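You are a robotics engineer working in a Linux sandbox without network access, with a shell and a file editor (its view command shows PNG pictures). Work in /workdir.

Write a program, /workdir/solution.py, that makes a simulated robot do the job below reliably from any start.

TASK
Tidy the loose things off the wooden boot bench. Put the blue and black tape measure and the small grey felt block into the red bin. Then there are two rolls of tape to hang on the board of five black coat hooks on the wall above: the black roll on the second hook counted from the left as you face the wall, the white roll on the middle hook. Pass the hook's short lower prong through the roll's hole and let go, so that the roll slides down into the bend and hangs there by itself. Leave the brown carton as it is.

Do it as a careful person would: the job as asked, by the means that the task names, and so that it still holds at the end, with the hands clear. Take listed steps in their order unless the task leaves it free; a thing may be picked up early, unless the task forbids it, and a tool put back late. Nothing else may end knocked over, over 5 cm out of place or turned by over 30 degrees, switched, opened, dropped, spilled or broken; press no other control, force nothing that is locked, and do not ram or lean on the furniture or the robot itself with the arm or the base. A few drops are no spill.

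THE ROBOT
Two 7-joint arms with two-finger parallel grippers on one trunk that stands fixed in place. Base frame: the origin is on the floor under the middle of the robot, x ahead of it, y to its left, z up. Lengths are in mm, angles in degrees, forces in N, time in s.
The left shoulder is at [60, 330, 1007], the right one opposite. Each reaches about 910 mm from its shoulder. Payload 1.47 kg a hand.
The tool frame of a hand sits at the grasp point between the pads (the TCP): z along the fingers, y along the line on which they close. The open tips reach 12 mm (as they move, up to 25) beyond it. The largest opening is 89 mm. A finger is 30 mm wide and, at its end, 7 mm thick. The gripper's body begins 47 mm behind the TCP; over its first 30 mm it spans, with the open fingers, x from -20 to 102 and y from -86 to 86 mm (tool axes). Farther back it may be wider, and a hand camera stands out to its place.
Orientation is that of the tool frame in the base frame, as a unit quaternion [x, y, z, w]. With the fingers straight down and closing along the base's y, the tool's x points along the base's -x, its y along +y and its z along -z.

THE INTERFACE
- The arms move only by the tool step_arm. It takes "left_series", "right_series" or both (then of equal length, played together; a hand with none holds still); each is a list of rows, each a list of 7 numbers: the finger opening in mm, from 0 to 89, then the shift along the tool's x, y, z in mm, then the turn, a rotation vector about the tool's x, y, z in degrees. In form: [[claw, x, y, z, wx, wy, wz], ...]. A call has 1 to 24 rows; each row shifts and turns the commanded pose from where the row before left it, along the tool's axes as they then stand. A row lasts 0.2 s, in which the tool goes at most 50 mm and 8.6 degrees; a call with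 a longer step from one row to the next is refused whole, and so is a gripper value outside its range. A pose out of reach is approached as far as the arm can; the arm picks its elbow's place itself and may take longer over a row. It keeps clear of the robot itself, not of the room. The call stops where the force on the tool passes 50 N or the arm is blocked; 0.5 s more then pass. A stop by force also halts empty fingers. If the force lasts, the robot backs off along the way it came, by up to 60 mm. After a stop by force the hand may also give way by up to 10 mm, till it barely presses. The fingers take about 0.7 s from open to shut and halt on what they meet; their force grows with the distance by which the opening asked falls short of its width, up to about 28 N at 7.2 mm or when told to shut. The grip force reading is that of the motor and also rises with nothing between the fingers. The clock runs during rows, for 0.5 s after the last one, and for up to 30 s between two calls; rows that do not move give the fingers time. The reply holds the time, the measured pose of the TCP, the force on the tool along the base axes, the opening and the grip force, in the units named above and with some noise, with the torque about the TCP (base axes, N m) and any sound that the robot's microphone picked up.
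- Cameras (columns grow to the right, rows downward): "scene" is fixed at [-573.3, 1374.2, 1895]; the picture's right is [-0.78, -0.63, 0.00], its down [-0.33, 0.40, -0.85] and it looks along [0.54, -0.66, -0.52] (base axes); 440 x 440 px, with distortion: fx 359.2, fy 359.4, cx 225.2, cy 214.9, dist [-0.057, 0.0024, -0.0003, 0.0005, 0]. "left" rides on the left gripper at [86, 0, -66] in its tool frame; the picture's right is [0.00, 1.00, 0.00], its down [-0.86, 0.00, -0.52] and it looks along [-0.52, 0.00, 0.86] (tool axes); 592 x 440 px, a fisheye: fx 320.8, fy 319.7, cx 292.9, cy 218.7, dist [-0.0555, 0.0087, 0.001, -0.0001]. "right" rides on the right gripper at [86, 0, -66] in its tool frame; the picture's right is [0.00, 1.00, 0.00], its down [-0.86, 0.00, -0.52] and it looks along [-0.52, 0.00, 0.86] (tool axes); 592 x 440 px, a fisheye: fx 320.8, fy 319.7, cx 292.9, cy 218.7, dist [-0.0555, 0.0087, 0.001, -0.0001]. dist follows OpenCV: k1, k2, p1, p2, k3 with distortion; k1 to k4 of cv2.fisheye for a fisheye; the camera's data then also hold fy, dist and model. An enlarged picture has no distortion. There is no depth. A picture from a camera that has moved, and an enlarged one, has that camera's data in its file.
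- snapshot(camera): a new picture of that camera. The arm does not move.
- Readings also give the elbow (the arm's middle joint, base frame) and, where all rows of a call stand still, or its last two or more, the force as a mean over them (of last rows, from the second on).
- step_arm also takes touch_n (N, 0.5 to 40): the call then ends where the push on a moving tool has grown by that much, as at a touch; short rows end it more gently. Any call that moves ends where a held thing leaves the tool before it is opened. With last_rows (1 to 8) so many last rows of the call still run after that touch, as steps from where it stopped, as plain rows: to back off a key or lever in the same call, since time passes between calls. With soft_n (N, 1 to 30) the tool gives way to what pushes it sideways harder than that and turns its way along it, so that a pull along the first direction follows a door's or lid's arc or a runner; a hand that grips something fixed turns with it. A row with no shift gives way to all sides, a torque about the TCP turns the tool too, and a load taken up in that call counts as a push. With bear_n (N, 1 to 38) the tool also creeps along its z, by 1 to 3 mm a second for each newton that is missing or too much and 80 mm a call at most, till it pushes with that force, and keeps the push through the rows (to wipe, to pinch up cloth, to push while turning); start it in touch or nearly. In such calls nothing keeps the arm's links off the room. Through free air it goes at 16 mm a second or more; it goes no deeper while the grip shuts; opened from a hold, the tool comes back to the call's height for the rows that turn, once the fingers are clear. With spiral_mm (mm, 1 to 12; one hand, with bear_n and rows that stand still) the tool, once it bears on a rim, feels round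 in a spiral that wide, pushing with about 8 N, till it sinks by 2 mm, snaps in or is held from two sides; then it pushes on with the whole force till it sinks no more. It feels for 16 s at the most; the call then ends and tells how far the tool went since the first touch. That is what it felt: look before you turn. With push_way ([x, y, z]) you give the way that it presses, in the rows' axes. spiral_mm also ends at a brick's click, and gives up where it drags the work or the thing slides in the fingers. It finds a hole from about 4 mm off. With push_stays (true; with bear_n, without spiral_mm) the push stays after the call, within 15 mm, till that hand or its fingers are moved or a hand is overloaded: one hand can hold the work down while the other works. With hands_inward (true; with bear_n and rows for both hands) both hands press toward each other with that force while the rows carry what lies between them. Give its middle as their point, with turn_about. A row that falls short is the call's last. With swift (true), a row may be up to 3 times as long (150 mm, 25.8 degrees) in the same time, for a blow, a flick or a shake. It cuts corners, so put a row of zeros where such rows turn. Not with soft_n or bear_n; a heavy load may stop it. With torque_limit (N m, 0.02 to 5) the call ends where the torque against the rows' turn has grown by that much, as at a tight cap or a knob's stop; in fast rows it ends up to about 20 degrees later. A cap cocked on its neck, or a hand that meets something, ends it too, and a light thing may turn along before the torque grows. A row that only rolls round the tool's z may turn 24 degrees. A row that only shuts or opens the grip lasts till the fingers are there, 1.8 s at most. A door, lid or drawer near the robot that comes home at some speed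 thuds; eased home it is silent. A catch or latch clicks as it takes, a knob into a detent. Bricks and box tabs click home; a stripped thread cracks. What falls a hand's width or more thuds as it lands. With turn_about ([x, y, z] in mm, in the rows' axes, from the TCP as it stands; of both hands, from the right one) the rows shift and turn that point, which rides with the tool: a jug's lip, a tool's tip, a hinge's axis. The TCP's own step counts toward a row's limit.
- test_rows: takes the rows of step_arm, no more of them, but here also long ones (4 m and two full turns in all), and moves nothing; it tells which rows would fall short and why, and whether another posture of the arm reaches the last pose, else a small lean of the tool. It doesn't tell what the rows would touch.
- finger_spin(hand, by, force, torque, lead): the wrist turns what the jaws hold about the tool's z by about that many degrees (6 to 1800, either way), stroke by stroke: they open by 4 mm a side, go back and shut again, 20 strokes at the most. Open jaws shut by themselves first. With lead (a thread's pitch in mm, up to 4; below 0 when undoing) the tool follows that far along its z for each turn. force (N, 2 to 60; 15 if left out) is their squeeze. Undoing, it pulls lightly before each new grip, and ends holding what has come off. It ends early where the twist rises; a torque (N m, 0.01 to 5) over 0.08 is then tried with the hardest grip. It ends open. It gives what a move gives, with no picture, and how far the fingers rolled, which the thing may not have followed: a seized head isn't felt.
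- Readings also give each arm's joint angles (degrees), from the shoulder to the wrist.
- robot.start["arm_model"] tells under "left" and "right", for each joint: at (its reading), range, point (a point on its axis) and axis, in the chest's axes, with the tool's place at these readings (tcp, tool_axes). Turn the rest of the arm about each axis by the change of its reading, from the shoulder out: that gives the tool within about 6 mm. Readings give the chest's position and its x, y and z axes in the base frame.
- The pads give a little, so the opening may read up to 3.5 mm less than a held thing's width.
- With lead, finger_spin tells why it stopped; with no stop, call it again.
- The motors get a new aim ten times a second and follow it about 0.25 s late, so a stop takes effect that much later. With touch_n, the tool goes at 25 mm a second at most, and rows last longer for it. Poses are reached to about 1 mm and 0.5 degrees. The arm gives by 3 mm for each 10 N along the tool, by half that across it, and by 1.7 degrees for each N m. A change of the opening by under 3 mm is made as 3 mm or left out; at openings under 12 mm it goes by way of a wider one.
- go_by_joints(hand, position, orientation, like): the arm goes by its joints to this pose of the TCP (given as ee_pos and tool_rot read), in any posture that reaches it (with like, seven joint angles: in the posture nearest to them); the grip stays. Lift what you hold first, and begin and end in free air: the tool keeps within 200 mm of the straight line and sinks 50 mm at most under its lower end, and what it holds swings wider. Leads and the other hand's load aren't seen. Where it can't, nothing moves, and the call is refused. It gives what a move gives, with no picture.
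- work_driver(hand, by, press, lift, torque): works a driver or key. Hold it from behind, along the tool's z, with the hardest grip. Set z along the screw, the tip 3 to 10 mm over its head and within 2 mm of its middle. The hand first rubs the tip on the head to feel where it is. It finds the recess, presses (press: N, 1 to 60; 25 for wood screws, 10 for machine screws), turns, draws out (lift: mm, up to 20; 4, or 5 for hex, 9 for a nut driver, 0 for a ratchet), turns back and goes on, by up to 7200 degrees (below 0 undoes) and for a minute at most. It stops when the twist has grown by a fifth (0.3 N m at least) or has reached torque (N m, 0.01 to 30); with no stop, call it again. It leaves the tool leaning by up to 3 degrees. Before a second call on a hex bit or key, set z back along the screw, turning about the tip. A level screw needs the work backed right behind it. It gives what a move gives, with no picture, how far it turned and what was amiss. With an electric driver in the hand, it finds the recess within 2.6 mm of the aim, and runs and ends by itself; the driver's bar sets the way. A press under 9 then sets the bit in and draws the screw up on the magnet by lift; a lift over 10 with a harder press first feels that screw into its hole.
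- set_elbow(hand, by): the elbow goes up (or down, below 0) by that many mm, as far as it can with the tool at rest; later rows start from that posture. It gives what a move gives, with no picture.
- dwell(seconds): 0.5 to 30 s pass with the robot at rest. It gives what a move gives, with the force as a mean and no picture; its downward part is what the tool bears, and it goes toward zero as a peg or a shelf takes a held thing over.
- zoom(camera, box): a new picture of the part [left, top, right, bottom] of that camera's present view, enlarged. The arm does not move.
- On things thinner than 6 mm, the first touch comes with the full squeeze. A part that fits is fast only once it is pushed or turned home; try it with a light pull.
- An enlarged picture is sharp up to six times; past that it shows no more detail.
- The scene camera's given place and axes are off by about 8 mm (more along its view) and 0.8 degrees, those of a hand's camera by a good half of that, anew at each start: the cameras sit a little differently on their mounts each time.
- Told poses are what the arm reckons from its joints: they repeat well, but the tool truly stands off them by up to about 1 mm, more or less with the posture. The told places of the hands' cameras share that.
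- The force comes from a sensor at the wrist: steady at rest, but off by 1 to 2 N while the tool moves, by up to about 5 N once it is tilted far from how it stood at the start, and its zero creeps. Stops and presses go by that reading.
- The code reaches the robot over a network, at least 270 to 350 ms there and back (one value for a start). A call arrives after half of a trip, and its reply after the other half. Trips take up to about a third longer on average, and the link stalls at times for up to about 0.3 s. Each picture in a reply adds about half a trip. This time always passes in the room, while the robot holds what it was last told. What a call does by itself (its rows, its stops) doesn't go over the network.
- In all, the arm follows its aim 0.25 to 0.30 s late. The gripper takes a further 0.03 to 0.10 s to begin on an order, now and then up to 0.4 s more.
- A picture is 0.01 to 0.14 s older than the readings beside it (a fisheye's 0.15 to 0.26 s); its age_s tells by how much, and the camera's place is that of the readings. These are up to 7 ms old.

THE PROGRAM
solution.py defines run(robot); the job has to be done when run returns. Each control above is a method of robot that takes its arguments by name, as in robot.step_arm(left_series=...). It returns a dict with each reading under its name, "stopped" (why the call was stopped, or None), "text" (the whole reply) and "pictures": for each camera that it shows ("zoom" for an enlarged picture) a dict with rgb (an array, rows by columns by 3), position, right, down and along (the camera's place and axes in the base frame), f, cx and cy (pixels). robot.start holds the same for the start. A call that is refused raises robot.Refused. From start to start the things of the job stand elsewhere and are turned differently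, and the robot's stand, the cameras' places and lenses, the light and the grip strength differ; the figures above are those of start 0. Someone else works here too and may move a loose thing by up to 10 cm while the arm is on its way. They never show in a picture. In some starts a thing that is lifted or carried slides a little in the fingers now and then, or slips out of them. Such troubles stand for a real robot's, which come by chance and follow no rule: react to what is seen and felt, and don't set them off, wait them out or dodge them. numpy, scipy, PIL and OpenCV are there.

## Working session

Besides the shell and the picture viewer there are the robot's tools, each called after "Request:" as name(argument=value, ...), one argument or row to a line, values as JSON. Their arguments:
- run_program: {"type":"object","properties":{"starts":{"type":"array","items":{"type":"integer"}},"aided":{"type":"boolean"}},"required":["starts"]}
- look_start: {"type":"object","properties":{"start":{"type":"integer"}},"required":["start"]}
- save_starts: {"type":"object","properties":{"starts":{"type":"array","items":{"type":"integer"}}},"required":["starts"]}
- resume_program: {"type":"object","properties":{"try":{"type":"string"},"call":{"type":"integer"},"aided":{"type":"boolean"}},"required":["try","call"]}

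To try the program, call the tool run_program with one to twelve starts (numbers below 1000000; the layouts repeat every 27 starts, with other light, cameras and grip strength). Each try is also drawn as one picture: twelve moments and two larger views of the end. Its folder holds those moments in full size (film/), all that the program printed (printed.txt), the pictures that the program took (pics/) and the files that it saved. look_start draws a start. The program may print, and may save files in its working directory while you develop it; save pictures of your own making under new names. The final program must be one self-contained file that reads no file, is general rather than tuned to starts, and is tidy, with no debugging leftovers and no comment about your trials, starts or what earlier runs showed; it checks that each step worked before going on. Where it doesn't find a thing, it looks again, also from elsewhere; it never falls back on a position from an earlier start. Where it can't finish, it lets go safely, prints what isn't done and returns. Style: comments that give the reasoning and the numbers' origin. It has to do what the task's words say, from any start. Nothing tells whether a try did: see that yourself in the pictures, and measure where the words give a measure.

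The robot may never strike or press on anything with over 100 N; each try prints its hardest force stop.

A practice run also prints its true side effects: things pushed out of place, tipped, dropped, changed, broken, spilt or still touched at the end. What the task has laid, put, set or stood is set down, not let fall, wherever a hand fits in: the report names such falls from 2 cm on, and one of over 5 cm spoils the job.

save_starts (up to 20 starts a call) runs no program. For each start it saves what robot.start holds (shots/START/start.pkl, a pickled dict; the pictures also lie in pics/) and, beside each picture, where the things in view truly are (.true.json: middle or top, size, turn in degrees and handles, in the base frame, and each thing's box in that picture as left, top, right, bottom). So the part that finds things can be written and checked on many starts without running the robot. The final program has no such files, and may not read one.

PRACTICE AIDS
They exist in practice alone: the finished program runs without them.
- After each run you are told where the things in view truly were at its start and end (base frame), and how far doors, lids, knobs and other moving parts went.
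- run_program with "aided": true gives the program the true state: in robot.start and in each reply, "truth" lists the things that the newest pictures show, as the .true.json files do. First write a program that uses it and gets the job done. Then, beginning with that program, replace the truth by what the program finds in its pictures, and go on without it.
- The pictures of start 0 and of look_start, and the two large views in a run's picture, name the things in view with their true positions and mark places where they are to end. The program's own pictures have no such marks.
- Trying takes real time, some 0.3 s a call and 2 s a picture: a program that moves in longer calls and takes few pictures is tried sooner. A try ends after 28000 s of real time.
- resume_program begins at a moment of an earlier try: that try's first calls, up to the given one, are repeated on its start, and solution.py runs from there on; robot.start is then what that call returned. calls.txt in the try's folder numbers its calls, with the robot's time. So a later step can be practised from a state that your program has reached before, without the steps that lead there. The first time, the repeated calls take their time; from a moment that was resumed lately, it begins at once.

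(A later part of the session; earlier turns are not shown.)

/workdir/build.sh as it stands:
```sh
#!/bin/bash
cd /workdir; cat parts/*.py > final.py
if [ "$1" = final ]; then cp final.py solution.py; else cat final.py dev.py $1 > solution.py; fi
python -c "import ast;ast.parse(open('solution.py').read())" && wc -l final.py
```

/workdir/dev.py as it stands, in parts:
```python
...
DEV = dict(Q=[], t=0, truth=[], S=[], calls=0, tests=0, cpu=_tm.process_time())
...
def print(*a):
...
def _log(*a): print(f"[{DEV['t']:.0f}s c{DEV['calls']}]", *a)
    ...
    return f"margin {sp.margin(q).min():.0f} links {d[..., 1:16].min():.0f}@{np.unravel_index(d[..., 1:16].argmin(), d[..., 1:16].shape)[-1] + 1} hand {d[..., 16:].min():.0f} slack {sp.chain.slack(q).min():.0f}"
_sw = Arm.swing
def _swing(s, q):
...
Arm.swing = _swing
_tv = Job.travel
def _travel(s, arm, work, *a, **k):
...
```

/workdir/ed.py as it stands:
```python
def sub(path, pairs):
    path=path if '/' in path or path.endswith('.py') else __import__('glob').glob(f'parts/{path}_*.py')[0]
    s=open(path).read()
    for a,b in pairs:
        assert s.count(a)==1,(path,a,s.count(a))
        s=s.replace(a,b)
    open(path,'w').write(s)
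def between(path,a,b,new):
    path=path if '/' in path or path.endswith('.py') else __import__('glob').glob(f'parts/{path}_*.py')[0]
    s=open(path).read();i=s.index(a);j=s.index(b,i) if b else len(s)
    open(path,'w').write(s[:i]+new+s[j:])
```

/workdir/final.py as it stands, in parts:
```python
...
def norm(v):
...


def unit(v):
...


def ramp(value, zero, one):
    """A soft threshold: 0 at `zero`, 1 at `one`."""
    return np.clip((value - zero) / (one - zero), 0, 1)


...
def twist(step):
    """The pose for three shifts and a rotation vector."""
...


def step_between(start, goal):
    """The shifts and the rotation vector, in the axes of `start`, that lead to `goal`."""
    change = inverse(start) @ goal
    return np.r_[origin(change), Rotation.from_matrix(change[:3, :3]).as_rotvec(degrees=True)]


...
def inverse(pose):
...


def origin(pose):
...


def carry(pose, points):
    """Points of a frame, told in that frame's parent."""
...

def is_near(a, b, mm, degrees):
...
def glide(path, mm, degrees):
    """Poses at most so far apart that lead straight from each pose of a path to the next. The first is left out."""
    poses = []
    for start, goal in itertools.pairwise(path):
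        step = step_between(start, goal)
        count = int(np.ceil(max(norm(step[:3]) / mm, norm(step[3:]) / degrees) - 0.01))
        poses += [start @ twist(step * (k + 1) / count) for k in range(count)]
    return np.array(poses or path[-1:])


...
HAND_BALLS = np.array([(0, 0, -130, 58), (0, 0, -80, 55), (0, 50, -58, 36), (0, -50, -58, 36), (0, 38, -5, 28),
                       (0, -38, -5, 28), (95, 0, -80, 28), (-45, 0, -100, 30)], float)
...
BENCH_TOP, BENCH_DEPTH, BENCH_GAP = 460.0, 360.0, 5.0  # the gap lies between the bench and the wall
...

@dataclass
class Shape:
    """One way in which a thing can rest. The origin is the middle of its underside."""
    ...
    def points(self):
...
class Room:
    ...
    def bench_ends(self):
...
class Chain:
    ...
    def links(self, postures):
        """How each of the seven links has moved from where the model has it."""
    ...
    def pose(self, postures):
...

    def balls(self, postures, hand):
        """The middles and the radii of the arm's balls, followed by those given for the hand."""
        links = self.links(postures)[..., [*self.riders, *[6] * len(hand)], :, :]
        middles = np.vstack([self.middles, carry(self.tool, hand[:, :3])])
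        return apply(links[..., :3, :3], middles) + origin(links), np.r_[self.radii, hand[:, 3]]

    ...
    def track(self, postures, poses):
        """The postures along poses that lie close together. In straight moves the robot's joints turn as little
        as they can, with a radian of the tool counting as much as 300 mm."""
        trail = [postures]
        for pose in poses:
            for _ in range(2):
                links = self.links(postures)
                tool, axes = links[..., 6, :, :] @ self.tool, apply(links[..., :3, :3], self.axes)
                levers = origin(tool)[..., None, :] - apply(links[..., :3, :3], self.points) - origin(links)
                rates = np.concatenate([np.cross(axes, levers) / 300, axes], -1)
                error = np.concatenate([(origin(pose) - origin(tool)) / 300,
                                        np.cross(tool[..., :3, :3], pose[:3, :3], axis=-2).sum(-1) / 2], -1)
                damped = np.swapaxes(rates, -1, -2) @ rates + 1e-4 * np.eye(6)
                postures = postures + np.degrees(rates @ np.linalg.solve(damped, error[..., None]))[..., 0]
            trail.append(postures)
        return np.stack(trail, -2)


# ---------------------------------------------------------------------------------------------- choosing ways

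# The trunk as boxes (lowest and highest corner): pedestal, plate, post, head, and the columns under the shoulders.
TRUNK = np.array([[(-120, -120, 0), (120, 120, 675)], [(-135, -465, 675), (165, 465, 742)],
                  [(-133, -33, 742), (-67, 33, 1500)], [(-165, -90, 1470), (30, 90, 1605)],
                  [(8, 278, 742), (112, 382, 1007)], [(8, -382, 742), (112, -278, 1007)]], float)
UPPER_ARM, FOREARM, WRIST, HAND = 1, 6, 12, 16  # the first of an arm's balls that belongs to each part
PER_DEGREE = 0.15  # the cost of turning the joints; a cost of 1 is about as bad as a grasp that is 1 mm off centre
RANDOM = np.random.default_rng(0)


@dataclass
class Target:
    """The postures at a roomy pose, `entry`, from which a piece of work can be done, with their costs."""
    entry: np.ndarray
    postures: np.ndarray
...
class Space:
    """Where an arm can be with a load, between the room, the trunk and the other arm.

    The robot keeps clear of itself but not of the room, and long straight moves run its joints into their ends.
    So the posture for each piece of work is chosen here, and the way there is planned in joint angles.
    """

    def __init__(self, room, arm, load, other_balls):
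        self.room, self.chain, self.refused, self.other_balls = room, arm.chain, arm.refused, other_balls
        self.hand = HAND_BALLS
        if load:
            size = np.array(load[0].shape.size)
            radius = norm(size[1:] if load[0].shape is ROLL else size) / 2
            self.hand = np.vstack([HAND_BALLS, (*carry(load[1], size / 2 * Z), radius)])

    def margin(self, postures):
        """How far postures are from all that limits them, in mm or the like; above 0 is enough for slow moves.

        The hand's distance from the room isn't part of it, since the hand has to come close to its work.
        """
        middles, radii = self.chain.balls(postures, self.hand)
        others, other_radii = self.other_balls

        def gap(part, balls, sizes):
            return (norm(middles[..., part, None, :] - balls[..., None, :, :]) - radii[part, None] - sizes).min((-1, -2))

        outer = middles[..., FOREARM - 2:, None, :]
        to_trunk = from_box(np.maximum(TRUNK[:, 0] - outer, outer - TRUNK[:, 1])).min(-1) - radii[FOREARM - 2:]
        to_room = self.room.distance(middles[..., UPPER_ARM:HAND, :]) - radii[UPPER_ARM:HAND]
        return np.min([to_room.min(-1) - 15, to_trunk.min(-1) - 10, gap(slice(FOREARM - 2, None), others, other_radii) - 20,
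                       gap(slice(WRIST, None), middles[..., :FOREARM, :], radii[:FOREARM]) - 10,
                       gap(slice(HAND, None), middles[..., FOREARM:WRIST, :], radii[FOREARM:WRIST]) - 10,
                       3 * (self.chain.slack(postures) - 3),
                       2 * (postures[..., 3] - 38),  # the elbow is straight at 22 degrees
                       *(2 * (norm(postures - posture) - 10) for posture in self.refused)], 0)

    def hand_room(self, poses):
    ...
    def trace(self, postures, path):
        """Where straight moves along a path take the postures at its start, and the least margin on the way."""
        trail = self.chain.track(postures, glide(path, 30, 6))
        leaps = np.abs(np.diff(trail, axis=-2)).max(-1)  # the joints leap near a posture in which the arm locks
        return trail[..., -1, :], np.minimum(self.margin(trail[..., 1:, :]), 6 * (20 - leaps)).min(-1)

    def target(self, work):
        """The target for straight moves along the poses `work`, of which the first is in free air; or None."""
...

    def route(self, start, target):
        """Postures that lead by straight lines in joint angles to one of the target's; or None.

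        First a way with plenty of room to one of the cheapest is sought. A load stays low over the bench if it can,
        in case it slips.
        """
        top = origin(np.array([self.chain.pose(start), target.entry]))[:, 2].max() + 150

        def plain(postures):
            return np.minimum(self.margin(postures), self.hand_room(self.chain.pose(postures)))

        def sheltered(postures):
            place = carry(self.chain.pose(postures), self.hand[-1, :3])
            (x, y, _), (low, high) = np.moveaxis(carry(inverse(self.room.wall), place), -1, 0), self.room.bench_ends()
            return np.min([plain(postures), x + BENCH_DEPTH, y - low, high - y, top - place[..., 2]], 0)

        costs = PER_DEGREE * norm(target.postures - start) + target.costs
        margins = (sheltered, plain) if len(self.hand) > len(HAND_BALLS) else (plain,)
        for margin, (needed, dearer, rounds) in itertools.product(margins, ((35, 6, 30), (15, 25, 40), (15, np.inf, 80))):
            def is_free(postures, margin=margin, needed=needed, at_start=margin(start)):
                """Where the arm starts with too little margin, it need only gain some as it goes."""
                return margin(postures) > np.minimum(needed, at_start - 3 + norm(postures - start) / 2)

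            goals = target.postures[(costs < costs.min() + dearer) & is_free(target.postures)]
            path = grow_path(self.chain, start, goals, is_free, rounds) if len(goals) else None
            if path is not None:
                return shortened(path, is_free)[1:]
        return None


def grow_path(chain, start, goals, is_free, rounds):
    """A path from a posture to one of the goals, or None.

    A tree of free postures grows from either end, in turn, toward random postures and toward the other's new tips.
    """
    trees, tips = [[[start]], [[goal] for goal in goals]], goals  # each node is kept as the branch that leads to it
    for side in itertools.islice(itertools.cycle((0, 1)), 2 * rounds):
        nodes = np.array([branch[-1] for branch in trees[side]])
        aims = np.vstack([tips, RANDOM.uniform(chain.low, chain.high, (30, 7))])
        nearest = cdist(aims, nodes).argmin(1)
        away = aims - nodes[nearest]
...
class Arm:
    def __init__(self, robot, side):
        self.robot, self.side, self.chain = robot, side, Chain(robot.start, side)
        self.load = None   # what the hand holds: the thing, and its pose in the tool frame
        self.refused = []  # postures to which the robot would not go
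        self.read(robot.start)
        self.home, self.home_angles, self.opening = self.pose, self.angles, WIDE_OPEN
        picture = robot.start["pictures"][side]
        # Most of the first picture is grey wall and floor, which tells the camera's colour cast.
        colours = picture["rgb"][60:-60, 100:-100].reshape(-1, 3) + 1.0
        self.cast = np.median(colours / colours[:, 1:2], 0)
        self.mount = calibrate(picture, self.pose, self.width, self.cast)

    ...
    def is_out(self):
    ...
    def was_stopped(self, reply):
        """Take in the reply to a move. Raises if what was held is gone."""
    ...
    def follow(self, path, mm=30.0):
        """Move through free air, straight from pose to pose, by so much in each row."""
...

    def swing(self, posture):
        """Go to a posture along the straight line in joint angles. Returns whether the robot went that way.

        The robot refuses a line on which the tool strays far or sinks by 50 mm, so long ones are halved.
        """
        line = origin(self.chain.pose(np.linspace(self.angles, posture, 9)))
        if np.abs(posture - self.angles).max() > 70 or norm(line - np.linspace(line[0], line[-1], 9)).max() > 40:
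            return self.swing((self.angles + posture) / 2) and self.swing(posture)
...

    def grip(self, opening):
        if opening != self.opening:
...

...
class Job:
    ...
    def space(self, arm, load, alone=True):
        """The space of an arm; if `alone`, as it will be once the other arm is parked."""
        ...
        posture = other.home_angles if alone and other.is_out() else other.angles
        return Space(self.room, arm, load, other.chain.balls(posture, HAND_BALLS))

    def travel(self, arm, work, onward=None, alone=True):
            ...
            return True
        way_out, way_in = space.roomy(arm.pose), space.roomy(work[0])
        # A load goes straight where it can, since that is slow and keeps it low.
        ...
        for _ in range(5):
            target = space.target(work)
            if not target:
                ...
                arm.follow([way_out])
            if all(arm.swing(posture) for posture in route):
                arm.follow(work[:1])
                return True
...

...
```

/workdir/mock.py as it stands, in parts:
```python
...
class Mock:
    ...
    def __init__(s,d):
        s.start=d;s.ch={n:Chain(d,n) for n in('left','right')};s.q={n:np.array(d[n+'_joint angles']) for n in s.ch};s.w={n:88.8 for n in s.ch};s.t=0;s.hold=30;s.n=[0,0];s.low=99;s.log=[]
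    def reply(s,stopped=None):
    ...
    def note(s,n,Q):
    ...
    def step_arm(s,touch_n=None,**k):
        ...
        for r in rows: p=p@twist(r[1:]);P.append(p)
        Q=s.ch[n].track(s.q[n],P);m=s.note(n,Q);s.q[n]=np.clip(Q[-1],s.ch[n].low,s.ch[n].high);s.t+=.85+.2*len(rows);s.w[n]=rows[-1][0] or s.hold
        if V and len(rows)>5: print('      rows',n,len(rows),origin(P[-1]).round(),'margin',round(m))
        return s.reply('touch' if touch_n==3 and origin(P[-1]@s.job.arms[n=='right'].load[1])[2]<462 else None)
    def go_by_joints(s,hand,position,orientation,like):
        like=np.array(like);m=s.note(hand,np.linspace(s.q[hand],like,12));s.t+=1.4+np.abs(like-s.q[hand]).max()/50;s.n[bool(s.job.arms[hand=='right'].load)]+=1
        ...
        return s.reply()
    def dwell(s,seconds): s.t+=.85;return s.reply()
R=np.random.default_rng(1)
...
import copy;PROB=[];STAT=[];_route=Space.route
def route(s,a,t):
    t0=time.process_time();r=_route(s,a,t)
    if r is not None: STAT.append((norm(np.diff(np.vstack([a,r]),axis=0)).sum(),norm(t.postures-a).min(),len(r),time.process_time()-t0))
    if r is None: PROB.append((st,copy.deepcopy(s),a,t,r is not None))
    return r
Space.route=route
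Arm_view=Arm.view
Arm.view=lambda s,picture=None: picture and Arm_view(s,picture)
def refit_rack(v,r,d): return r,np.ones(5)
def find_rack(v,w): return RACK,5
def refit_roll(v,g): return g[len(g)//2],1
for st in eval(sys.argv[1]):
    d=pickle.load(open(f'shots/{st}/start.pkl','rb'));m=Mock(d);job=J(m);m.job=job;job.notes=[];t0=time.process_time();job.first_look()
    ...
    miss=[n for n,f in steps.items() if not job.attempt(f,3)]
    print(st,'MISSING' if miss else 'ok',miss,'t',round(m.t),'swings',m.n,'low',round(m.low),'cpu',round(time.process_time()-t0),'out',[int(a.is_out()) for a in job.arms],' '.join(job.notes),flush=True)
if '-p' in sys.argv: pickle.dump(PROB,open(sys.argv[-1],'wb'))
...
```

```bash
cd /workdir && python - <<'E'
from ed import *
sub('a',[('''    return np.r_[origin(change), Rotation.from_matrix(change[:3, :3]).as_rotvec(degrees=True)]
''','''    return np.concatenate([origin(change), Rotation.from_matrix(change[..., :3, :3]).as_rotvec(degrees=True)], -1)
'''),
('''        count = int(np.ceil(max(norm(step[:3]) / mm, norm(step[3:]) / degrees) - 0.01))
        poses += [start @ twist(step * (k + 1) / count) for k in range(count)]
''','''        count = np.ceil(np.maximum(norm(step[..., :3]) / mm, norm(step[..., 3:]) / degrees) - 0.01)[..., None]
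        poses += [start @ twist(step * k / np.maximum(count, k)) for k in range(1, int(count.max()) + 1)]
'''),
('''def ramp(value''','''def limited(v, length):
    return v * length / np.maximum(norm(v), length)[..., None]


def ramp(value''')])
sub('e',[('np.cross(tool[..., :3, :3], pose[:3, :3], axis=-2)','np.cross(tool[..., :3, :3], pose[..., :3, :3], axis=-2)'),
('''    def balls(self''','''    def elbow_height(self, postures):
        return carry(self.links(postures)[..., 2, :, :], self.points[3])[..., 2]

    def balls(self'''),
('''        return np.stack(trail, -2)
''','''        return np.stack(trail, -2)

    def steer(self, postures, aims):
        """The postures on the way toward others: straight to their poses, and then up or down with the elbow.

        The robot sets the elbow's height to about 5 mm, so that helps only while it changes by 0.5 mm a degree.
        """
        postures, poses = np.broadcast_to(postures, aims.shape), self.pose(aims)
        trail = self.track(postures, glide([self.pose(postures), poses], 30, 6))
        for _ in range(12):
            last = trail[:, -1]
            further = self.track(last + limited(aims - last, 8), [poses])[:, -1]
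            useful = np.abs(self.elbow_height(further) - self.elbow_height(last)) > 0.5 * norm(further - last) + 0.5
            if not useful.any():
                break
            trail = np.concatenate([trail, np.where(useful[:, None], further, last)[:, None]], 1)
        return trail
''')])
sub('f',[('''    So the posture for each piece of work is chosen here, and the way there is planned in joint angles.
''','''    So the posture for each piece of work is chosen here, and the way there is planned with a model of the joints.
'''),
("self.room, self.chain, self.refused, self.other_balls = room, arm.chain, arm.refused, other_balls","self.room, self.chain, self.other_balls = room, chain, other_balls"),
("def __init__(self, room, arm, load, other_balls)","def __init__(self, room, chain, load, other_balls)"),
('''                       2 * (postures[..., 3] - 38),  # the elbow is straight at 22 degrees
                       *(2 * (norm(postures - posture) - 10) for posture in self.refused)], 0)
''','''                       2 * (postures[..., 3] - 38)], 0)  # the elbow is straight at 22 degrees
'''),
('''        leaps = np.abs(np.diff(trail, axis=-2)).max(-1)  # the joints leap near a posture in which the arm locks
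        return trail[..., -1, :], np.minimum(self.margin(trail[..., 1:, :]), 6 * (20 - leaps)).min(-1)
''','''        return trail[..., -1, :], np.minimum(self.margin(trail[..., 1:, :]), calm(trail)).min(-1)
'''),
('''@dataclass
class Target''','''def calm(trail):
    """A margin for each step of a trail: the joints leap near a posture in which the arm locks."""
    return 6 * (20 - np.abs(np.diff(trail, axis=-2)).max(-1))


@dataclass
class Target''')])
between('f','    def route(',None,'''    def route(self, start, target):
        """Postures that lead to one of the target's, and the test that the steps between them have passed; or None.

        First a way with plenty of room to one of the cheapest is sought. A load stays low over the bench if it can,
        in case it slips.
        """
        top = origin(np.array([self.chain.pose(start), target.entry]))[:, 2].max() + 150

        def plain(postures):
            return np.minimum(self.margin(postures), self.hand_room(self.chain.pose(postures)))

        def sheltered(postures):
            place = carry(self.chain.pose(postures), self.hand[-1, :3])
            (x, y, _), (low, high) = np.moveaxis(carry(inverse(self.room.wall), place), -1, 0), self.room.bench_ends()
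            return np.min([plain(postures), x + BENCH_DEPTH, y - low, high - y, top - place[..., 2]], 0)

        costs = PER_DEGREE * norm(target.postures - start) + target.costs
        postures, extra = target.postures[costs.argsort()], np.sort(costs) - costs.min()
        margins = (sheltered, plain) if len(self.hand) > len(HAND_BALLS) else (plain,)
        for margin, (needed, dearer, rounds) in itertools.product(margins, SEARCHES):
            def is_free(trails, margin=margin, needed=needed, at_start=margin(start)):
                """Where the arm starts with too little margin, it need only gain some as it goes."""
                least = np.minimum(needed, at_start - 3 + norm(trails[:, 1:] - start) / 2)
                return (margin(trails[:, 1:]) > least) & (calm(trails) > needed)

            goals = postures[(extra < dearer) & (margin(postures) > needed)]
            path = grow_path(self.chain, start, goals, is_free, rounds) if len(goals) else None
            if path is not None:
                return path, is_free
        return None


def grow_path(chain, start, goals, is_free, rounds):
    """Postures that lead from one to the first possible of the goals, or None.

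    A tree of free postures grows from either end, in turn, toward random postures and toward the other's new tips.
    """
    trees, tips = [[[start]], [[goal] for goal in goals]], goals  # each node is kept as the branch that leads to it
    for count in range(rounds):
        own, other = trees[count % 2], trees[1 - count % 2]
        nodes = np.array([branch[-1] for branch in own])
        aims = np.vstack([tips, RANDOM.uniform(chain.low, chain.high, (30 if count else 0, 7))])
        nearest = cdist(aims, nodes).argmin(1)
        trails = chain.steer(nodes[nearest], nodes[nearest] + limited(aims - nodes[nearest], STEP if count else 1000))
        lengths = is_free(trails).cumprod(1).sum(1)
        ends = trails[np.arange(len(aims)), lengths]
        branches = [own[parent] + [*trail[1:length + 1]] for parent, trail, length in zip(nearest, trails, lengths)]
        for k in np.flatnonzero(norm(ends - aims)[:len(tips)] < 5):
            path = np.array(branches[k] + other[k - len(tips)][::-1])
            path = path[::-1] if count % 2 else path
            return path[np.r_[norm(np.diff(path, axis=0)) > 1, True]]
        grown = np.flatnonzero(norm(ends - nodes[nearest]) > 10)[-40:]
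        tips = ends[grown]
        own += [branches[k] for k in grown]
    return None
''')
sub('f',[("RANDOM = np.random.default_rng(0)\n","""SEARCHES = (35, 6, 12), (15, 25, 20), (15, np.inf, 50)  # the margin asked for, the extra cost allowed, the rounds
STEP = 60
RANDOM = np.random.default_rng(0)
""")])
sub('g',[("        self.load = None   # what","        self.load = None  # what"),("        self.refused = []  # postures to which the robot would not go\n","")])
between('g','    def swing(','    def grip(','''    def drive(self, postures, is_free):
        """Go along a route, each time to the furthest posture that is in reach. Returns whether it got to the end.

        go_by_joints isn't used for this, since it may choose quite another posture and sweep through the room.
        """
        while len(postures):
            trails = self.chain.steer(self.angles, postures)
            reached = np.flatnonzero(is_free(trails).all(1) & (norm(trails[:, -1] - postures) < 8))
            if not len(reached):
                return False
            goal, postures = trails[reached[-1], -1], postures[reached[-1]:]
            if not is_near(self.pose, self.chain.pose(goal), 12, 4):
                self.follow([self.chain.pose(goal)], 30 if self.load else 45)
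                continue
            rise, postures = self.chain.elbow_height(goal) - self.chain.elbow_height(self.angles), postures[1:]
            if abs(rise) > 4:  # the robot stops about 3 mm short
                self.was_stopped(self.robot.set_elbow(hand=self.side, by=float(rise + 3 * np.sign(rise))))
        return True

''')
sub('i',[("Space(self.room, arm, load,","Space(self.room, arm.chain, load,"),
("            if all(arm.swing(posture) for posture in route):\n","            if arm.drive(*route) and space.trace(arm.angles, [arm.pose, *work])[1] > 0:\n")])
between('mock.py','    def go_by_joints','    def dwell','''    def set_elbow(s,hand,by):
        ch=s.ch[hand];q=s.q[hand];pose=ch.pose(q);z=ch.elbow_height(q)+by;Q=[q]
        for _ in range(40):
            if abs(z-ch.elbow_height(q))<6: break
            g=np.array([ch.elbow_height(q+e)-ch.elbow_height(q) for e in np.eye(7)]);n=ch.track(q+unit(g)*np.sign(by),[pose])[-1]-q
            q=ch.track(q+5*unit(n),[pose])[-1];Q.append(q)
        m=s.note(hand,np.array(Q));s.q[hand]=q;s.t+=1.2+len(Q)*.05;s.n[bool(s.job.arms[hand=='right'].load)]+=1
        if V: print('      elbow',hand,round(by),q.round(),'margin',round(m))
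        return s.reply()
''')
sub('mock.py',[("m=s.note(n,Q);s.q[n]=np.clip(Q[-1],s.ch[n].low,s.ch[n].high)","m=s.note(n,Q);s.q[n]=np.clip(s.ch[n].track(Q[-1]+R.normal(0,len(rows)/8,7),[p])[-1],s.ch[n].low,s.ch[n].high)"),
("    if r is not None: STAT.append((norm(np.diff(np.vstack([a,r]),axis=0)).sum(),norm(t.postures-a).min(),len(r),time.process_time()-t0))","    if r is not None: STAT.append((norm(np.diff(np.vstack([a,r[0]]),axis=0)).sum(),norm(t.postures-a).min(),len(r[0]),time.process_time()-t0))\n    if V: print('    route',r and len(r[0]),round(time.process_time()-t0,1))"),
("Space.route=route","Space.route=route\n_drive=Arm.drive\ndef drive(s,*a):\n    r=_drive(s,*a)\n    if not r: job.notes.append('~')\n    return r\nArm.drive=drive")])
between('dev.py','_sw = Arm.swing','_tv = Job.travel','''_dr = Arm.drive
def _drive(s, q, f):
    c = DEV['calls']; r = _dr(s, q, f)
    if not r: _log('DRIVE cut short', s.side, 'calls', DEV['calls'] - c, s.angles.round(), 'goal', q[-1].round())
    return r
Arm.drive = _drive
_fo = Arm.follow
def _follow(s, path, *a):
    tr = s.chain.track(s.angles, glide([s.pose, *path], 30, 6)); _fo(s, path, *a)
    if np.abs(tr[-1] - s.angles).max() > 10: _log('track off', s.side, tr[0].round(), tr[-1].round(), s.angles.round())
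Arm.follow = _follow
''')
E
./build.sh && python mock.py "[1]" -v
```

```text
1599 final.py
  plan tape measure right lean 0 yaw 142 cost 0 onward 51 0.0 cpu 0.3
    route 24 0.1
      rows right 15 [419. -98. 619.] margin 62
    route 1 0.0
    travel right [419. -98. 619.] True cpu 0.3
  plan tape measure right lean 0 yaw 142 cost 0 onward 50 0.0 cpu 0.2
    travel right [421. -97. 619.] True cpu 0.0
      rows right 23 [421. -97. 504.] margin 50
      rows right 8 [421. -97. 619.] margin 49
    route 63 1.2
      rows right 14 [ 482. -486.  719.] margin 72
      elbow right 63 [ 14.  37. -31. 116.  10.  49. -69.] margin 74
      rows right 13 [ 522. -439.  623.] margin 58
    travel right [ 522. -439.  623.] True cpu 1.6
    travel right [ 522. -440.  623.] True cpu 0.0
      rows right 13 [ 522. -440.  560.] margin 58
      rows right 13 [ 522. -440.  496.] margin 58
      rows right 6 [ 522. -440.  623.] margin 52
  plan felt block right lean 0 yaw 88 cost 0 onward 83 0.0 cpu 9.4
    route 19 0.0
      rows right 11 [459.  41. 602.] margin 57
    travel right [459.  41. 602.] True cpu 0.1
  plan felt block right lean 10 yaw 88 cost 16 onward 54 0.0 cpu 2.1
    travel right [459.  49. 604.] True cpu 0.0
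      rows right 23 [459.  49. 489.] margin 83
      rows right 8 [459.  49. 604.] margin 83
      rows right 17 [ 437. -401.  608.] margin 39
    travel right [ 437. -401.  608.] True cpu 0.0
    travel right [ 439. -402.  608.] True cpu 0.0
      rows right 13 [ 439. -402.  545.] margin 36
      rows right 13 [ 439. -402.  481.] margin 34
      rows right 6 [ 439. -402.  608.] margin 33
    route 73 1.3
      rows right 12 [ 529. -645.  885.] margin 35
      rows right 13 [ 615. -168. 1181.] margin 97
      rows right 7 [ 514.   90. 1287.] margin 57
    travel right [ 370.  121. 1380.] True cpu 1.9
  plan black roll left lean 30 yaw 0 cost 0 onward 40 0.0 cpu 1.7
    route 38 0.7
      rows right 9 [ 390.  129. 1495.] margin 25
      rows right 16 [ 327. -330. 1230.] margin 69
      elbow right 13 [  63.  -41.  -29.   99.  -21.  117. -149.] margin 68
    travel right [ 327. -330. 1230.] True cpu 1.0
    route 46 1.0
      rows left 21 [608. 173. 724.] margin 63
      elbow left -51 [ 144.  -68. -128.  125.   32.  -40.  -69.] margin 45
      elbow left -7 [ 149.  -74. -133.  117.   44.  -48.  -69.] margin 64
    travel left [588. 295. 608.] True cpu 2.4
  plan black roll left lean 30 yaw 0 cost 0 onward 40 0.0 cpu 0.2
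    travel left [588. 293. 608.] True cpu 0.0
      rows left 23 [588. 293. 493.] margin 55
      rows left 8 [588. 293. 608.] margin 54
    route 55 0.7
      rows left 15 [615.  36. 962.] margin 66
      rows left 15 [ 485.  -66. 1370.] margin 41
      rows left 13 [ 475.  283. 1500.] margin 41
    travel left [ 495.  283. 1500.] True cpu 1.1
    travel left [ 559.  283. 1542.] True cpu 0.0
    travel left [ 559.  283. 1542.] True cpu 0.0
      rows left 14 [ 615.  283. 1507.] margin 86
      rows left 10 [ 560.  283. 1517.] margin 89
    travel left [ 494.  240. 1500.] True cpu 0.0
  plan white roll left lean 30 yaw 0 cost 0 onward 29 7.0 cpu 0.9
    route 32 0.1
      rows left 21 [585.  65. 608.] margin 64
    travel left [585.  65. 608.] True cpu 0.3
  plan white roll left lean 30 yaw 0 cost 0 onward 29 7.0 cpu 0.3
    travel left [588.  67. 608.] True cpu 0.0
      rows left 23 [588.  67. 493.] margin 79
      rows left 8 [588.  67. 608.] margin 79
      rows left 16 [ 528.   62. 1083.] margin 30
      rows left 15 [ 495.   57. 1500.] margin 17
    travel left [ 495.   57. 1500.] True cpu 0.1
    travel left [ 559.   57. 1542.] True cpu 0.0
    travel left [ 559.   57. 1542.] True cpu 0.0
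      rows left 14 [ 615.   57. 1507.] margin 60
      rows left 10 [ 560.   57. 1511.] margin 61
    travel left [ 494.  100. 1500.] True cpu 0.0
    route 61 0.9
      rows left 16 [369.  14. 997.] margin 46
      rows left 8 [ 442.   94. 1143.] margin 93
      rows left 10 [ 327.  330. 1230.] margin 56
    travel left [ 327.  330. 1230.] True cpu 1.3
1 ok [] t 273 swings [3, 1] low 17 cpu 27 out [0, 0] ta:r0 ~ ta:r0 fe:r0 fe:r16 bl:l0 bl:l0 wh:l0 wh:l0
[253.9 145.9  41.2   0.6] [369.2 242.4  73.    1.3]
```

```bash
cd /workdir && (OMP_NUM_THREADS=1 python mock.py "range(0,14)" > m0.txt 2>&1 & OMP_NUM_THREADS=1 python mock.py "range(14,27)" > m1.txt 2>&1; wait); cat m0.txt m1.txt | cut -c1-200
```

```text
0 ok [] t 273 swings [7, 1] low 13 cpu 20 out [0, 0] ta:l0 ta:l0 fe:l0 ~ fe:l10 bl:l0 bl:l0 wh:l27 wh:l27
1 ok [] t 309 swings [5, 6] low 19 cpu 26 out [0, 0] ta:r0 ta:r0 ~ ~ ~ ~ fe:r25 fe:r25 ~ bl:l0 bl:l0 wh:l0 wh:l0
2 ok [] t 292 swings [6, 5] low 38 cpu 22 out [0, 0] ta:r0 ta:r0 ~ fe:r25 fe:r25 ~ bl:l0 bl:l0 ~ wh:l0 wh:l0
3 ok [] t 281 swings [6, 0] low 35 cpu 16 out [0, 0] ta:r0 ta:r0 fe:r38 fe:r38 ~ bl:l0 bl:l0 wh:l0 ~ wh:l0 ~ ~
4 ok [] t 289 swings [4, 4] low 36 cpu 16 out [0, 0] ta:r0 ta:r0 fe:r0 fe:r0 bl:l0 bl:l0 wh:l0 wh:l0 ~ ~ ~ ~
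5 ok [] t 269 swings [6, 1] low 32 cpu 12 out [0, 0] ta:r0 ta:r0 ~ fe:r22 fe:r22 bl:l0 bl:l0 wh:l0 wh:l0
6 ok [] t 271 swings [5, 1] low 15 cpu 16 out [0, 0] ta:r0 ta:r0 fe:r12 fe:r12 bl:l0 bl:l0 ~ wh:l0 wh:l0
7 ok [] t 274 swings [7, 2] low 12 cpu 13 out [0, 0] ta:r0 ta:r0 fe:r6 fe:r0 bl:l0 bl:l0 ~ wh:l0 wh:l0
8 ok [] t 270 swings [5, 0] low 7 cpu 16 out [0, 0] ta:r0 ta:r0 fe:r6 ~ fe:r6 bl:l0 ~ bl:l0 wh:l0 wh:l0
9 ok [] t 278 swings [7, 0] low 35 cpu 14 out [0, 0] ta:r0 ta:r0 fe:r38 fe:r38 bl:l0 bl:l0 wh:l0 wh:l0
10 ok [] t 280 swings [5, 1] low 16 cpu 19 out [0, 0] ta:r0 ta:r0 fe:r6 fe:r6 ~ bl:l0 bl:l0 wh:l0 ~ wh:l0 ~ ~ ~
11 ok [] t 272 swings [7, 0] low 23 cpu 16 out [0, 0] ta:r0 ~ ta:r0 fe:r37 fe:r37 bl:l45 ~ bl:l45 wh:l45 ~ wh:l45 ~
12 ok [] t 301 swings [11, 2] low 14 cpu 19 out [0, 0] ta:l83 ta:l71 fe:l38 fe:l38 bl:l0 ~ bl:l0 wh:l27 wh:l27
13 ok [] t 272 swings [4, 1] low 15 cpu 11 out [0, 0] ta:r0 ta:r0 fe:r6 fe:r0 bl:l0 ~ ~ bl:l0 wh:l0 ~ wh:l0 ~
[253.5 129.8  44.2   0.5] [627.5 298.2 113.    1.5]
14 ok [] t 262 swings [3, 0] low 47 cpu 18 out [0, 0] ta:r0 ta:r0 fe:r25 fe:r25 bl:l0 ~ bl:l0 wh:l0 wh:l0
15 ok [] t 279 swings [3, 3] low 19 cpu 20 out [0, 0] ta:l0 ta:l0 fe:l0 fe:l0 bl:l0 bl:l0 wh:l18 wh:l18 ~ ~
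16 ok [] t 269 swings [5, 0] low -10 cpu 15 out [0, 0] ta:r16 ta:r13 fe:r23 fe:r23 bl:l0 bl:l0 wh:l0 wh:l0
17 ok [] t 310 swings [7, 2] low 35 cpu 23 out [0, 0] ta:r0 ~ ta:r0 fe:r26 fe:r19 ~ bl:l0 bl:l0 wh:r0 wh:r0
18 ok [] t 265 swings [5, 0] low 25 cpu 14 out [0, 0] ta:r0 ta:r0 fe:r0 fe:r0 bl:l0 bl:l0 wh:l0 ~ wh:l0
19 ok [] t 262 swings [3, 2] low 40 cpu 11 out [0, 0] ta:r0 ta:r0 fe:r0 fe:r0 bl:l0 ~ bl:l0 wh:l0 wh:l0 ~
20 ok [] t 286 swings [7, 2] low 35 cpu 16 out [0, 0] ta:r0 ta:r0 fe:r0 fe:r0 bl:l0 bl:l0 wh:l0 wh:l0 ~ ~
21 ok [] t 278 swings [5, 2] low 31 cpu 22 out [0, 0] ta:r0 ~ ~ ta:r0 fe:r44 fe:r37 bl:l0 bl:l0 wh:l0 wh:l0
22 ok [] t 278 swings [6, 1] low 16 cpu 20 out [0, 0] ta:r0 ta:r0 fe:r12 fe:r12 bl:r73 bl:r58 wh:r0 wh:r0
23 ok [] t 306 swings [7, 2] low 6 cpu 23 out [0, 0] ta:l12 ta:l12 fe:r0 ~ ~ fe:r6 bl:l0 bl:l0 wh:l0 ~ wh:l0
Setback: no way was found to bring the black roll to its hook.
24 ok [] t 391 swings [8, 1] low 26 cpu 32 out [0, 0] ta:r0 ~ ~ ta:r0 NOWAY felt block fe:l44 ~ ~ fe:l44 fe:r0 fe:r0 ~ bl:l0 bl:l0 ~ x bl:l0 bl:l0 wh:l0 wh:l0 ~
25 ok [] t 290 swings [6, 0] low 23 cpu 21 out [0, 0] ta:r0 ~ ~ ta:r0 fe:r0 fe:r0 ~ bl:l0 ~ bl:l0 wh:l0 wh:l0 ~
26 ok [] t 301 swings [7, 0] low 31 cpu 14 out [0, 0] ta:r50 ta:r44 fe:r0 fe:r0 bl:l0 ~ bl:l0 wh:r0 ~ wh:r0 ~
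[265.6 138.2  45.4   0.5] [693.7 279.6 112.    6.5]
```

```bash
cd /workdir && python - <<'E'
from ed import *
between('f','    def route(',None,'''    def route(self, start, target):
        """Postures that lead to one of the target's, and the test that the steps between them have passed; or None."""
        top = origin(np.array([self.chain.pose(start), target.entry]))[:, 2].max() + 100

        def plain(postures):
            return np.minimum(self.margin(postures), self.hand_room(self.chain.pose(postures)))

        def sheltered(postures):
            place = carry(self.chain.pose(postures), self.hand[-1, :3])
            (x, y, _), (low, high) = np.moveaxis(carry(inverse(self.room.wall), place), -1, 0), self.room.bench_ends()
            return np.min([plain(postures), x + BENCH_DEPTH, y - low, high - y, top - place[..., 2]], 0)

        # Each search has the margin that it needs, by how much its goal may be dearer than the best, and its rounds.
        searches = [(plain, 35, 6, 12), (plain, 15, 25, 20), (plain, 15, np.inf, 50)]
        if len(self.hand) > len(HAND_BALLS):  # a load may slip, so it goes straight or else stays low over the bench
            searches[:2] = (plain, 15, 30, 0), (sheltered, 30, 15, 12), (sheltered, 15, np.inf, 30)
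        costs = PER_DEGREE * norm(target.postures - start) + target.costs
        postures, extra = target.postures[costs.argsort()], np.sort(costs) - costs.min()
        for margin, needed, dearer, rounds in searches:
            def is_free(trails, relief=0, margin=margin, needed=needed):
                """For each step of some trails. One that starts with too little margin need only gain some."""
                margins = margin(trails)
                least = np.minimum(needed - relief, margins[:, :1] - 3 + norm(trails - trails[:, :1]) / 2)
                return (margins > least)[:, 1:] & (calm(trails) > needed - relief)

            goals = postures[(extra < dearer) & (margin(postures) > needed)]
            path = next(paths(self.chain, start, goals, is_free, rounds), None) if len(goals) else None
            if path is not None:
                return path[np.r_[norm(np.diff(path, axis=0)) > 1, True]], is_free
        return None


def paths(chain, start, goals, is_free, rounds):
    """Trails from a posture to one of the goals: first those on which the tool goes straight, then roundabout ones.

    For these a tree grows from either end, in turn, toward random postures and toward the other's new tips.
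    """
    for trails in (chain.steer(start, goals), chain.steer(goals, start)[:, ::-1]):
        yield from trails[is_free(trails).all(1) & (norm(trails[:, 0] - start) + norm(trails[:, -1] - goals) < 5)]
    trees, tips = [[[start]], [[goal] for goal in goals]], goals  # each node is kept as the branch that leads to it
    for side in itertools.islice(itertools.cycle((0, 1)), rounds):
        nodes = np.array([branch[-1] for branch in trees[side]])
        aims = np.vstack([tips, RANDOM.uniform(chain.low, chain.high, (30, 7))])
        parents = cdist(aims, nodes).argmin(1)
        trails = chain.steer(nodes[parents], nodes[parents] + limited(aims - nodes[parents], 60))
        lengths = is_free(trails).cumprod(1).sum(1)
        ends = trails[np.arange(len(aims)), lengths]
        branches = [trees[side][parent] + [*trail[1:n + 1]] for parent, trail, n in zip(parents, trails, lengths)]
        for k in np.flatnonzero(norm(ends - aims)[:len(tips)] < 5):
            path = np.array(branches[k] + trees[1 - side][k - len(tips)][::-1])
            yield path[::-1] if side else path
        grown = np.flatnonzero(norm(ends - nodes[parents]) > 10)[-40:]
        tips = ends[grown]
        trees[side] += [branches[k] for k in grown]
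''')
sub('f',[("""SEARCHES = (35, 6, 12), (15, 25, 20), (15, np.inf, 50)  # the margin asked for, the extra cost allowed, the rounds
STEP = 60
""","")])
sub('e',[("        postures, poses = np.broadcast_to(postures, aims.shape), self.pose(aims)\n","        postures, aims = np.broadcast_arrays(postures, aims)\n        poses = self.pose(aims)\n")])
sub('g',[("is_free(trails).all(1) &","is_free(trails, relief=10).all(1) &")])
between('i','        way_out, way_in = space.roomy','            target = space.target(work)','        for _ in range(8):\n')
sub('mock.py',[("        if V and len(rows)>5","        ld=s.job.arms[n=='right'].load\n        if ld and len(rows)>5 and not touch_n: s.carry.setdefault(ld[0].name[:2],[]).append(origin(np.array(P)))\n        if V and len(rows)>5"),
("s.log=[]","s.log=[];s.carry={}"),
("'out',[int(a.is_out()) for a in job.arms],","'out',sum(int(a.is_out()) for a in job.arms),{k:(round(norm(np.diff(np.vstack(v),axis=0)).sum()/10),round(np.vstack(v)[:,2].max()) if k in('ta','fe') else 0) for k,v in m.carry.items()}.values().__repr__()[12:-1].replace(' ',''),")])
E
./build.sh; (OMP_NUM_THREADS=1 python mock.py "range(0,14)" > m0.txt 2>&1 & OMP_NUM_THREADS=1 python mock.py "range(14,27)" > m1.txt 2>&1; wait); cat m0.txt m1.txt | cut -c1-200
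```

```text
1591 final.py
0 ok [] t 284 swings [9, 5] low 18 cpu 18 out 0 [(38,623),(50,636),(115,0),(116,0)] ta:l0 ta:l0 fe:l0 fe:l10 bl:l0 bl:l0 ~ wh:l27 wh:l27
1 ok [] t 281 swings [5, 3] low 20 cpu 23 out 0 [(53,643),(55,606),(116,0),(121,0)] ta:r0 ta:r0 ~ fe:r0 fe:r0 ~ bl:l0 bl:l0 wh:l0 wh:l0
2 ok [] t 271 swings [3, 2] low 16 cpu 21 out 0 [(54,691),(36,631),(121,0),(131,0)] ta:r0 ta:r0 fe:r25 fe:r25 ~ bl:l0 bl:l0 wh:l0 ~ wh:l0
3 ok [] t 270 swings [5, 1] low 20 cpu 14 out 0 [(44,623),(51,604),(119,0),(114,0)] ta:r0 ta:r0 fe:r38 fe:r38 bl:l0 bl:l0 wh:l0 wh:l0
4 ok [] t 264 swings [2, 0] low 33 cpu 14 out 0 [(38,623),(54,606),(175,0),(116,0)] ta:r0 ~ ~ ta:r0 fe:r0 fe:r0 ~ bl:l0 bl:l0 wh:l0 wh:l0
5 ok [] t 283 swings [7, 2] low 8 cpu 14 out 0 [(35,623),(29,638),(146,0),(116,0)] ta:r0 ta:r0 fe:r22 ~ fe:r22 bl:l0 bl:l0 ~ wh:l0 ~ wh:l0
6 ok [] t 267 swings [5, 0] low 14 cpu 23 out 1 [(40,623),(62,640),(133,0),(139,0)] ta:r0 ta:r0 fe:r12 fe:r12 ~ ~ ~ ~ ~ ~ ~ ~ x bl:l0 ~ ~ ~ ~ ~ ~ ~ ~ x bl:l0 ~ ~ ~ ~ ~ ~ ~ ~ x ~ ~ ~ ~ ~ ~ ~ ~ x ~ ~ ~ 
7 ok [] t 264 swings [3, 3] low 13 cpu 9 out 0 [(34,623),(43,606),(116,0),(129,0)] ta:r0 ta:r0 fe:r6 fe:r0 bl:l0 ~ bl:l0 wh:l0 ~ wh:l0
8 ok [] t 276 swings [5, 0] low 41 cpu 13 out 0 [(48,623),(48,638),(133,0),(116,0)] ta:r0 ta:r0 fe:r6 fe:r6 bl:l0 bl:l0 ~ wh:l0 wh:l0 ~ ~ ~
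9 ok [] t 269 swings [6, 2] low 23 cpu 10 out 0 [(35,623),(58,640),(116,0),(116,0)] ta:r0 ta:r0 fe:r38 fe:r38 bl:l0 bl:l0 wh:l0 wh:l0
10 ok [] t 268 swings [3, 0] low 22 cpu 18 out 0 [(41,623),(10,604),(126,0),(167,0)] ta:r0 ta:r0 fe:r6 fe:r6 bl:l0 bl:l0 wh:l0 wh:l0
11 ok [] t 273 swings [5, 0] low 42 cpu 24 out 1 [(50,623),(52,606),(158,0),(115,0)] ta:r0 ta:r0 fe:r37 fe:r37 ~ ~ ~ ~ ~ ~ ~ ~ x bl:l45 ~ ~ ~ ~ ~ ~ ~ ~ x bl:l45 ~ ~ ~ ~ ~ ~ ~ ~ x ~ ~ ~ ~ ~ ~ ~ ~ x ~ ~
12 ok [] t 302 swings [6, 3] low 19 cpu 18 out 0 [(33,620),(67,628),(116,0),(179,0)] ta:l83 ta:l71 fe:l32 fe:l38 bl:l0 bl:l0 wh:l14 wh:l14 ~
13 ok [] t 276 swings [4, 3] low 26 cpu 11 out 0 [(44,623),(64,636),(123,0),(116,0)] ta:r0 ~ ta:r0 fe:r6 fe:r0 bl:l0 ~ bl:l0 wh:l0 wh:l0
[133.4  77.6  23.3   0.2] [510.7 298.2  92.    2.1]
14 ok [] t 264 swings [2, 0] low 53 cpu 16 out 0 [(34,623),(48,631),(153,0),(145,0)] ta:r0 ta:r0 fe:r25 fe:r25 bl:l0 bl:l0 wh:l0 wh:l0
15 ok [] t 273 swings [5, 1] low 19 cpu 17 out 0 [(105,997),(35,636),(116,0),(126,0)] ta:l0 ta:l0 fe:l0 fe:l0 bl:l0 bl:l0 wh:l18 wh:l18
16 ok [] t 284 swings [5, 3] low -10 cpu 18 out 0 [(40,623),(64,697),(115,0),(116,0)] ta:r16 ~ ta:r12 fe:r43 fe:r43 ~ ~ ~ ~ ~ ~ ~ ~ ~ x bl:l0 bl:l0 ~ wh:l0 ~ ~ wh:l0
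17 ok [] t 335 swings [7, 6] low 2 cpu 26 out 0 [(66,656),(56,638),(116,0),(122,0)] ta:r0 ~ ta:r0 fe:r24 fe:r25 ~ ~ ~ ~ ~ ~ ~ ~ x ~ ~ ~ ~ ~ ~ ~ ~ x ~ bl:l0 bl:l0 wh:r0 wh:r0
Setback: no way was found to bring the black roll to its hook.
18 ok [] t 332 swings [7, 6] low 18 cpu 19 out 0 [(33,623),(39,636),(370,0),(134,0)] ta:r0 ta:r0 fe:r0 fe:r0 bl:l0 bl:l0 ~ ~ ~ ~ ~ ~ ~ ~ x bl:l14 bl:l14 ~ wh:l0 ~ wh:l0
19 ok [] t 268 swings [3, 0] low 44 cpu 11 out 0 [(65,623),(53,606),(125,0),(116,0)] ta:r0 ta:r0 fe:r0 fe:r0 ~ bl:l0 bl:l0 wh:l0 ~ ~ wh:l0
Setback: the right arm fell short.
Setback: the right arm fell short.
Setback: the right arm fell short.
Setback: the right arm fell short.
Setback: the right arm fell short.
20 MISSING ['tm'] t 304 swings [9, 7] low -195 cpu 15 out 0 [(195,697),(39,606),(116,0),(116,0)] ta:r0 ta:r0 fe:r0 fe:r0 ~ bl:l0 bl:l0 wh:l0 wh:l0
21 ok [] t 283 swings [4, 3] low 20 cpu 20 out 0 [(65,688),(38,616),(117,0),(125,0)] ta:r0 ta:r0 ~ fe:r39 fe:r44 bl:l0 bl:l0 ~ wh:l0 wh:l0
22 ok [] t 278 swings [4, 2] low 11 cpu 16 out 0 [(62,666),(38,640),(115,0),(116,0)] ta:r0 ~ ta:r0 fe:r22 fe:r22 bl:r69 bl:r58 wh:r0 wh:r0
23 ok [] t 319 swings [6, 4] low 5 cpu 25 out 0 [(50,626),(72,650),(115,0),(197,0)] ta:l12 ~ ~ ta:l12 fe:r6 ~ ~ fe:r0 bl:l0 bl:l0 ~ ~ ~ ~ wh:l0 ~ ~ ~ wh:l0 ~
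24 ok [] t 343 swings [6, 2] low 25 cpu 30 out 0 [(44,623),(78,602),(116,0),(157,0)] ta:r0 ta:r0 NOWAY felt block fe:l37 ~ ~ ~ ~ ~ ~ ~ ~ x fe:l37 ~ ~ ~ ~ ~ ~ ~ ~ x ~ ~ ~ ~ ~ ~ ~ ~ x ~ ~ ~ ~ ~ ~ ~ ~ x 
25 ok [] t 303 swings [6, 3] low 20 cpu 24 out 0 [(39,661),(62,634),(116,0),(116,0)] ta:r0 ta:r0 ~ fe:r31 ~ fe:r38 bl:l0 ~ bl:l0 wh:l0 ~ wh:l0 ~ ~
26 ok [] t 297 swings [6, 2] low 31 cpu 19 out 0 [(40,622),(60,606),(119,0),(118,0)] ta:r50 ~ ta:r45 fe:r0 fe:r0 bl:l0 bl:l0 wh:r0 wh:r0
[185.7 108.4  31.7   0.3] [607.9 279.6 114.    4.7]
```

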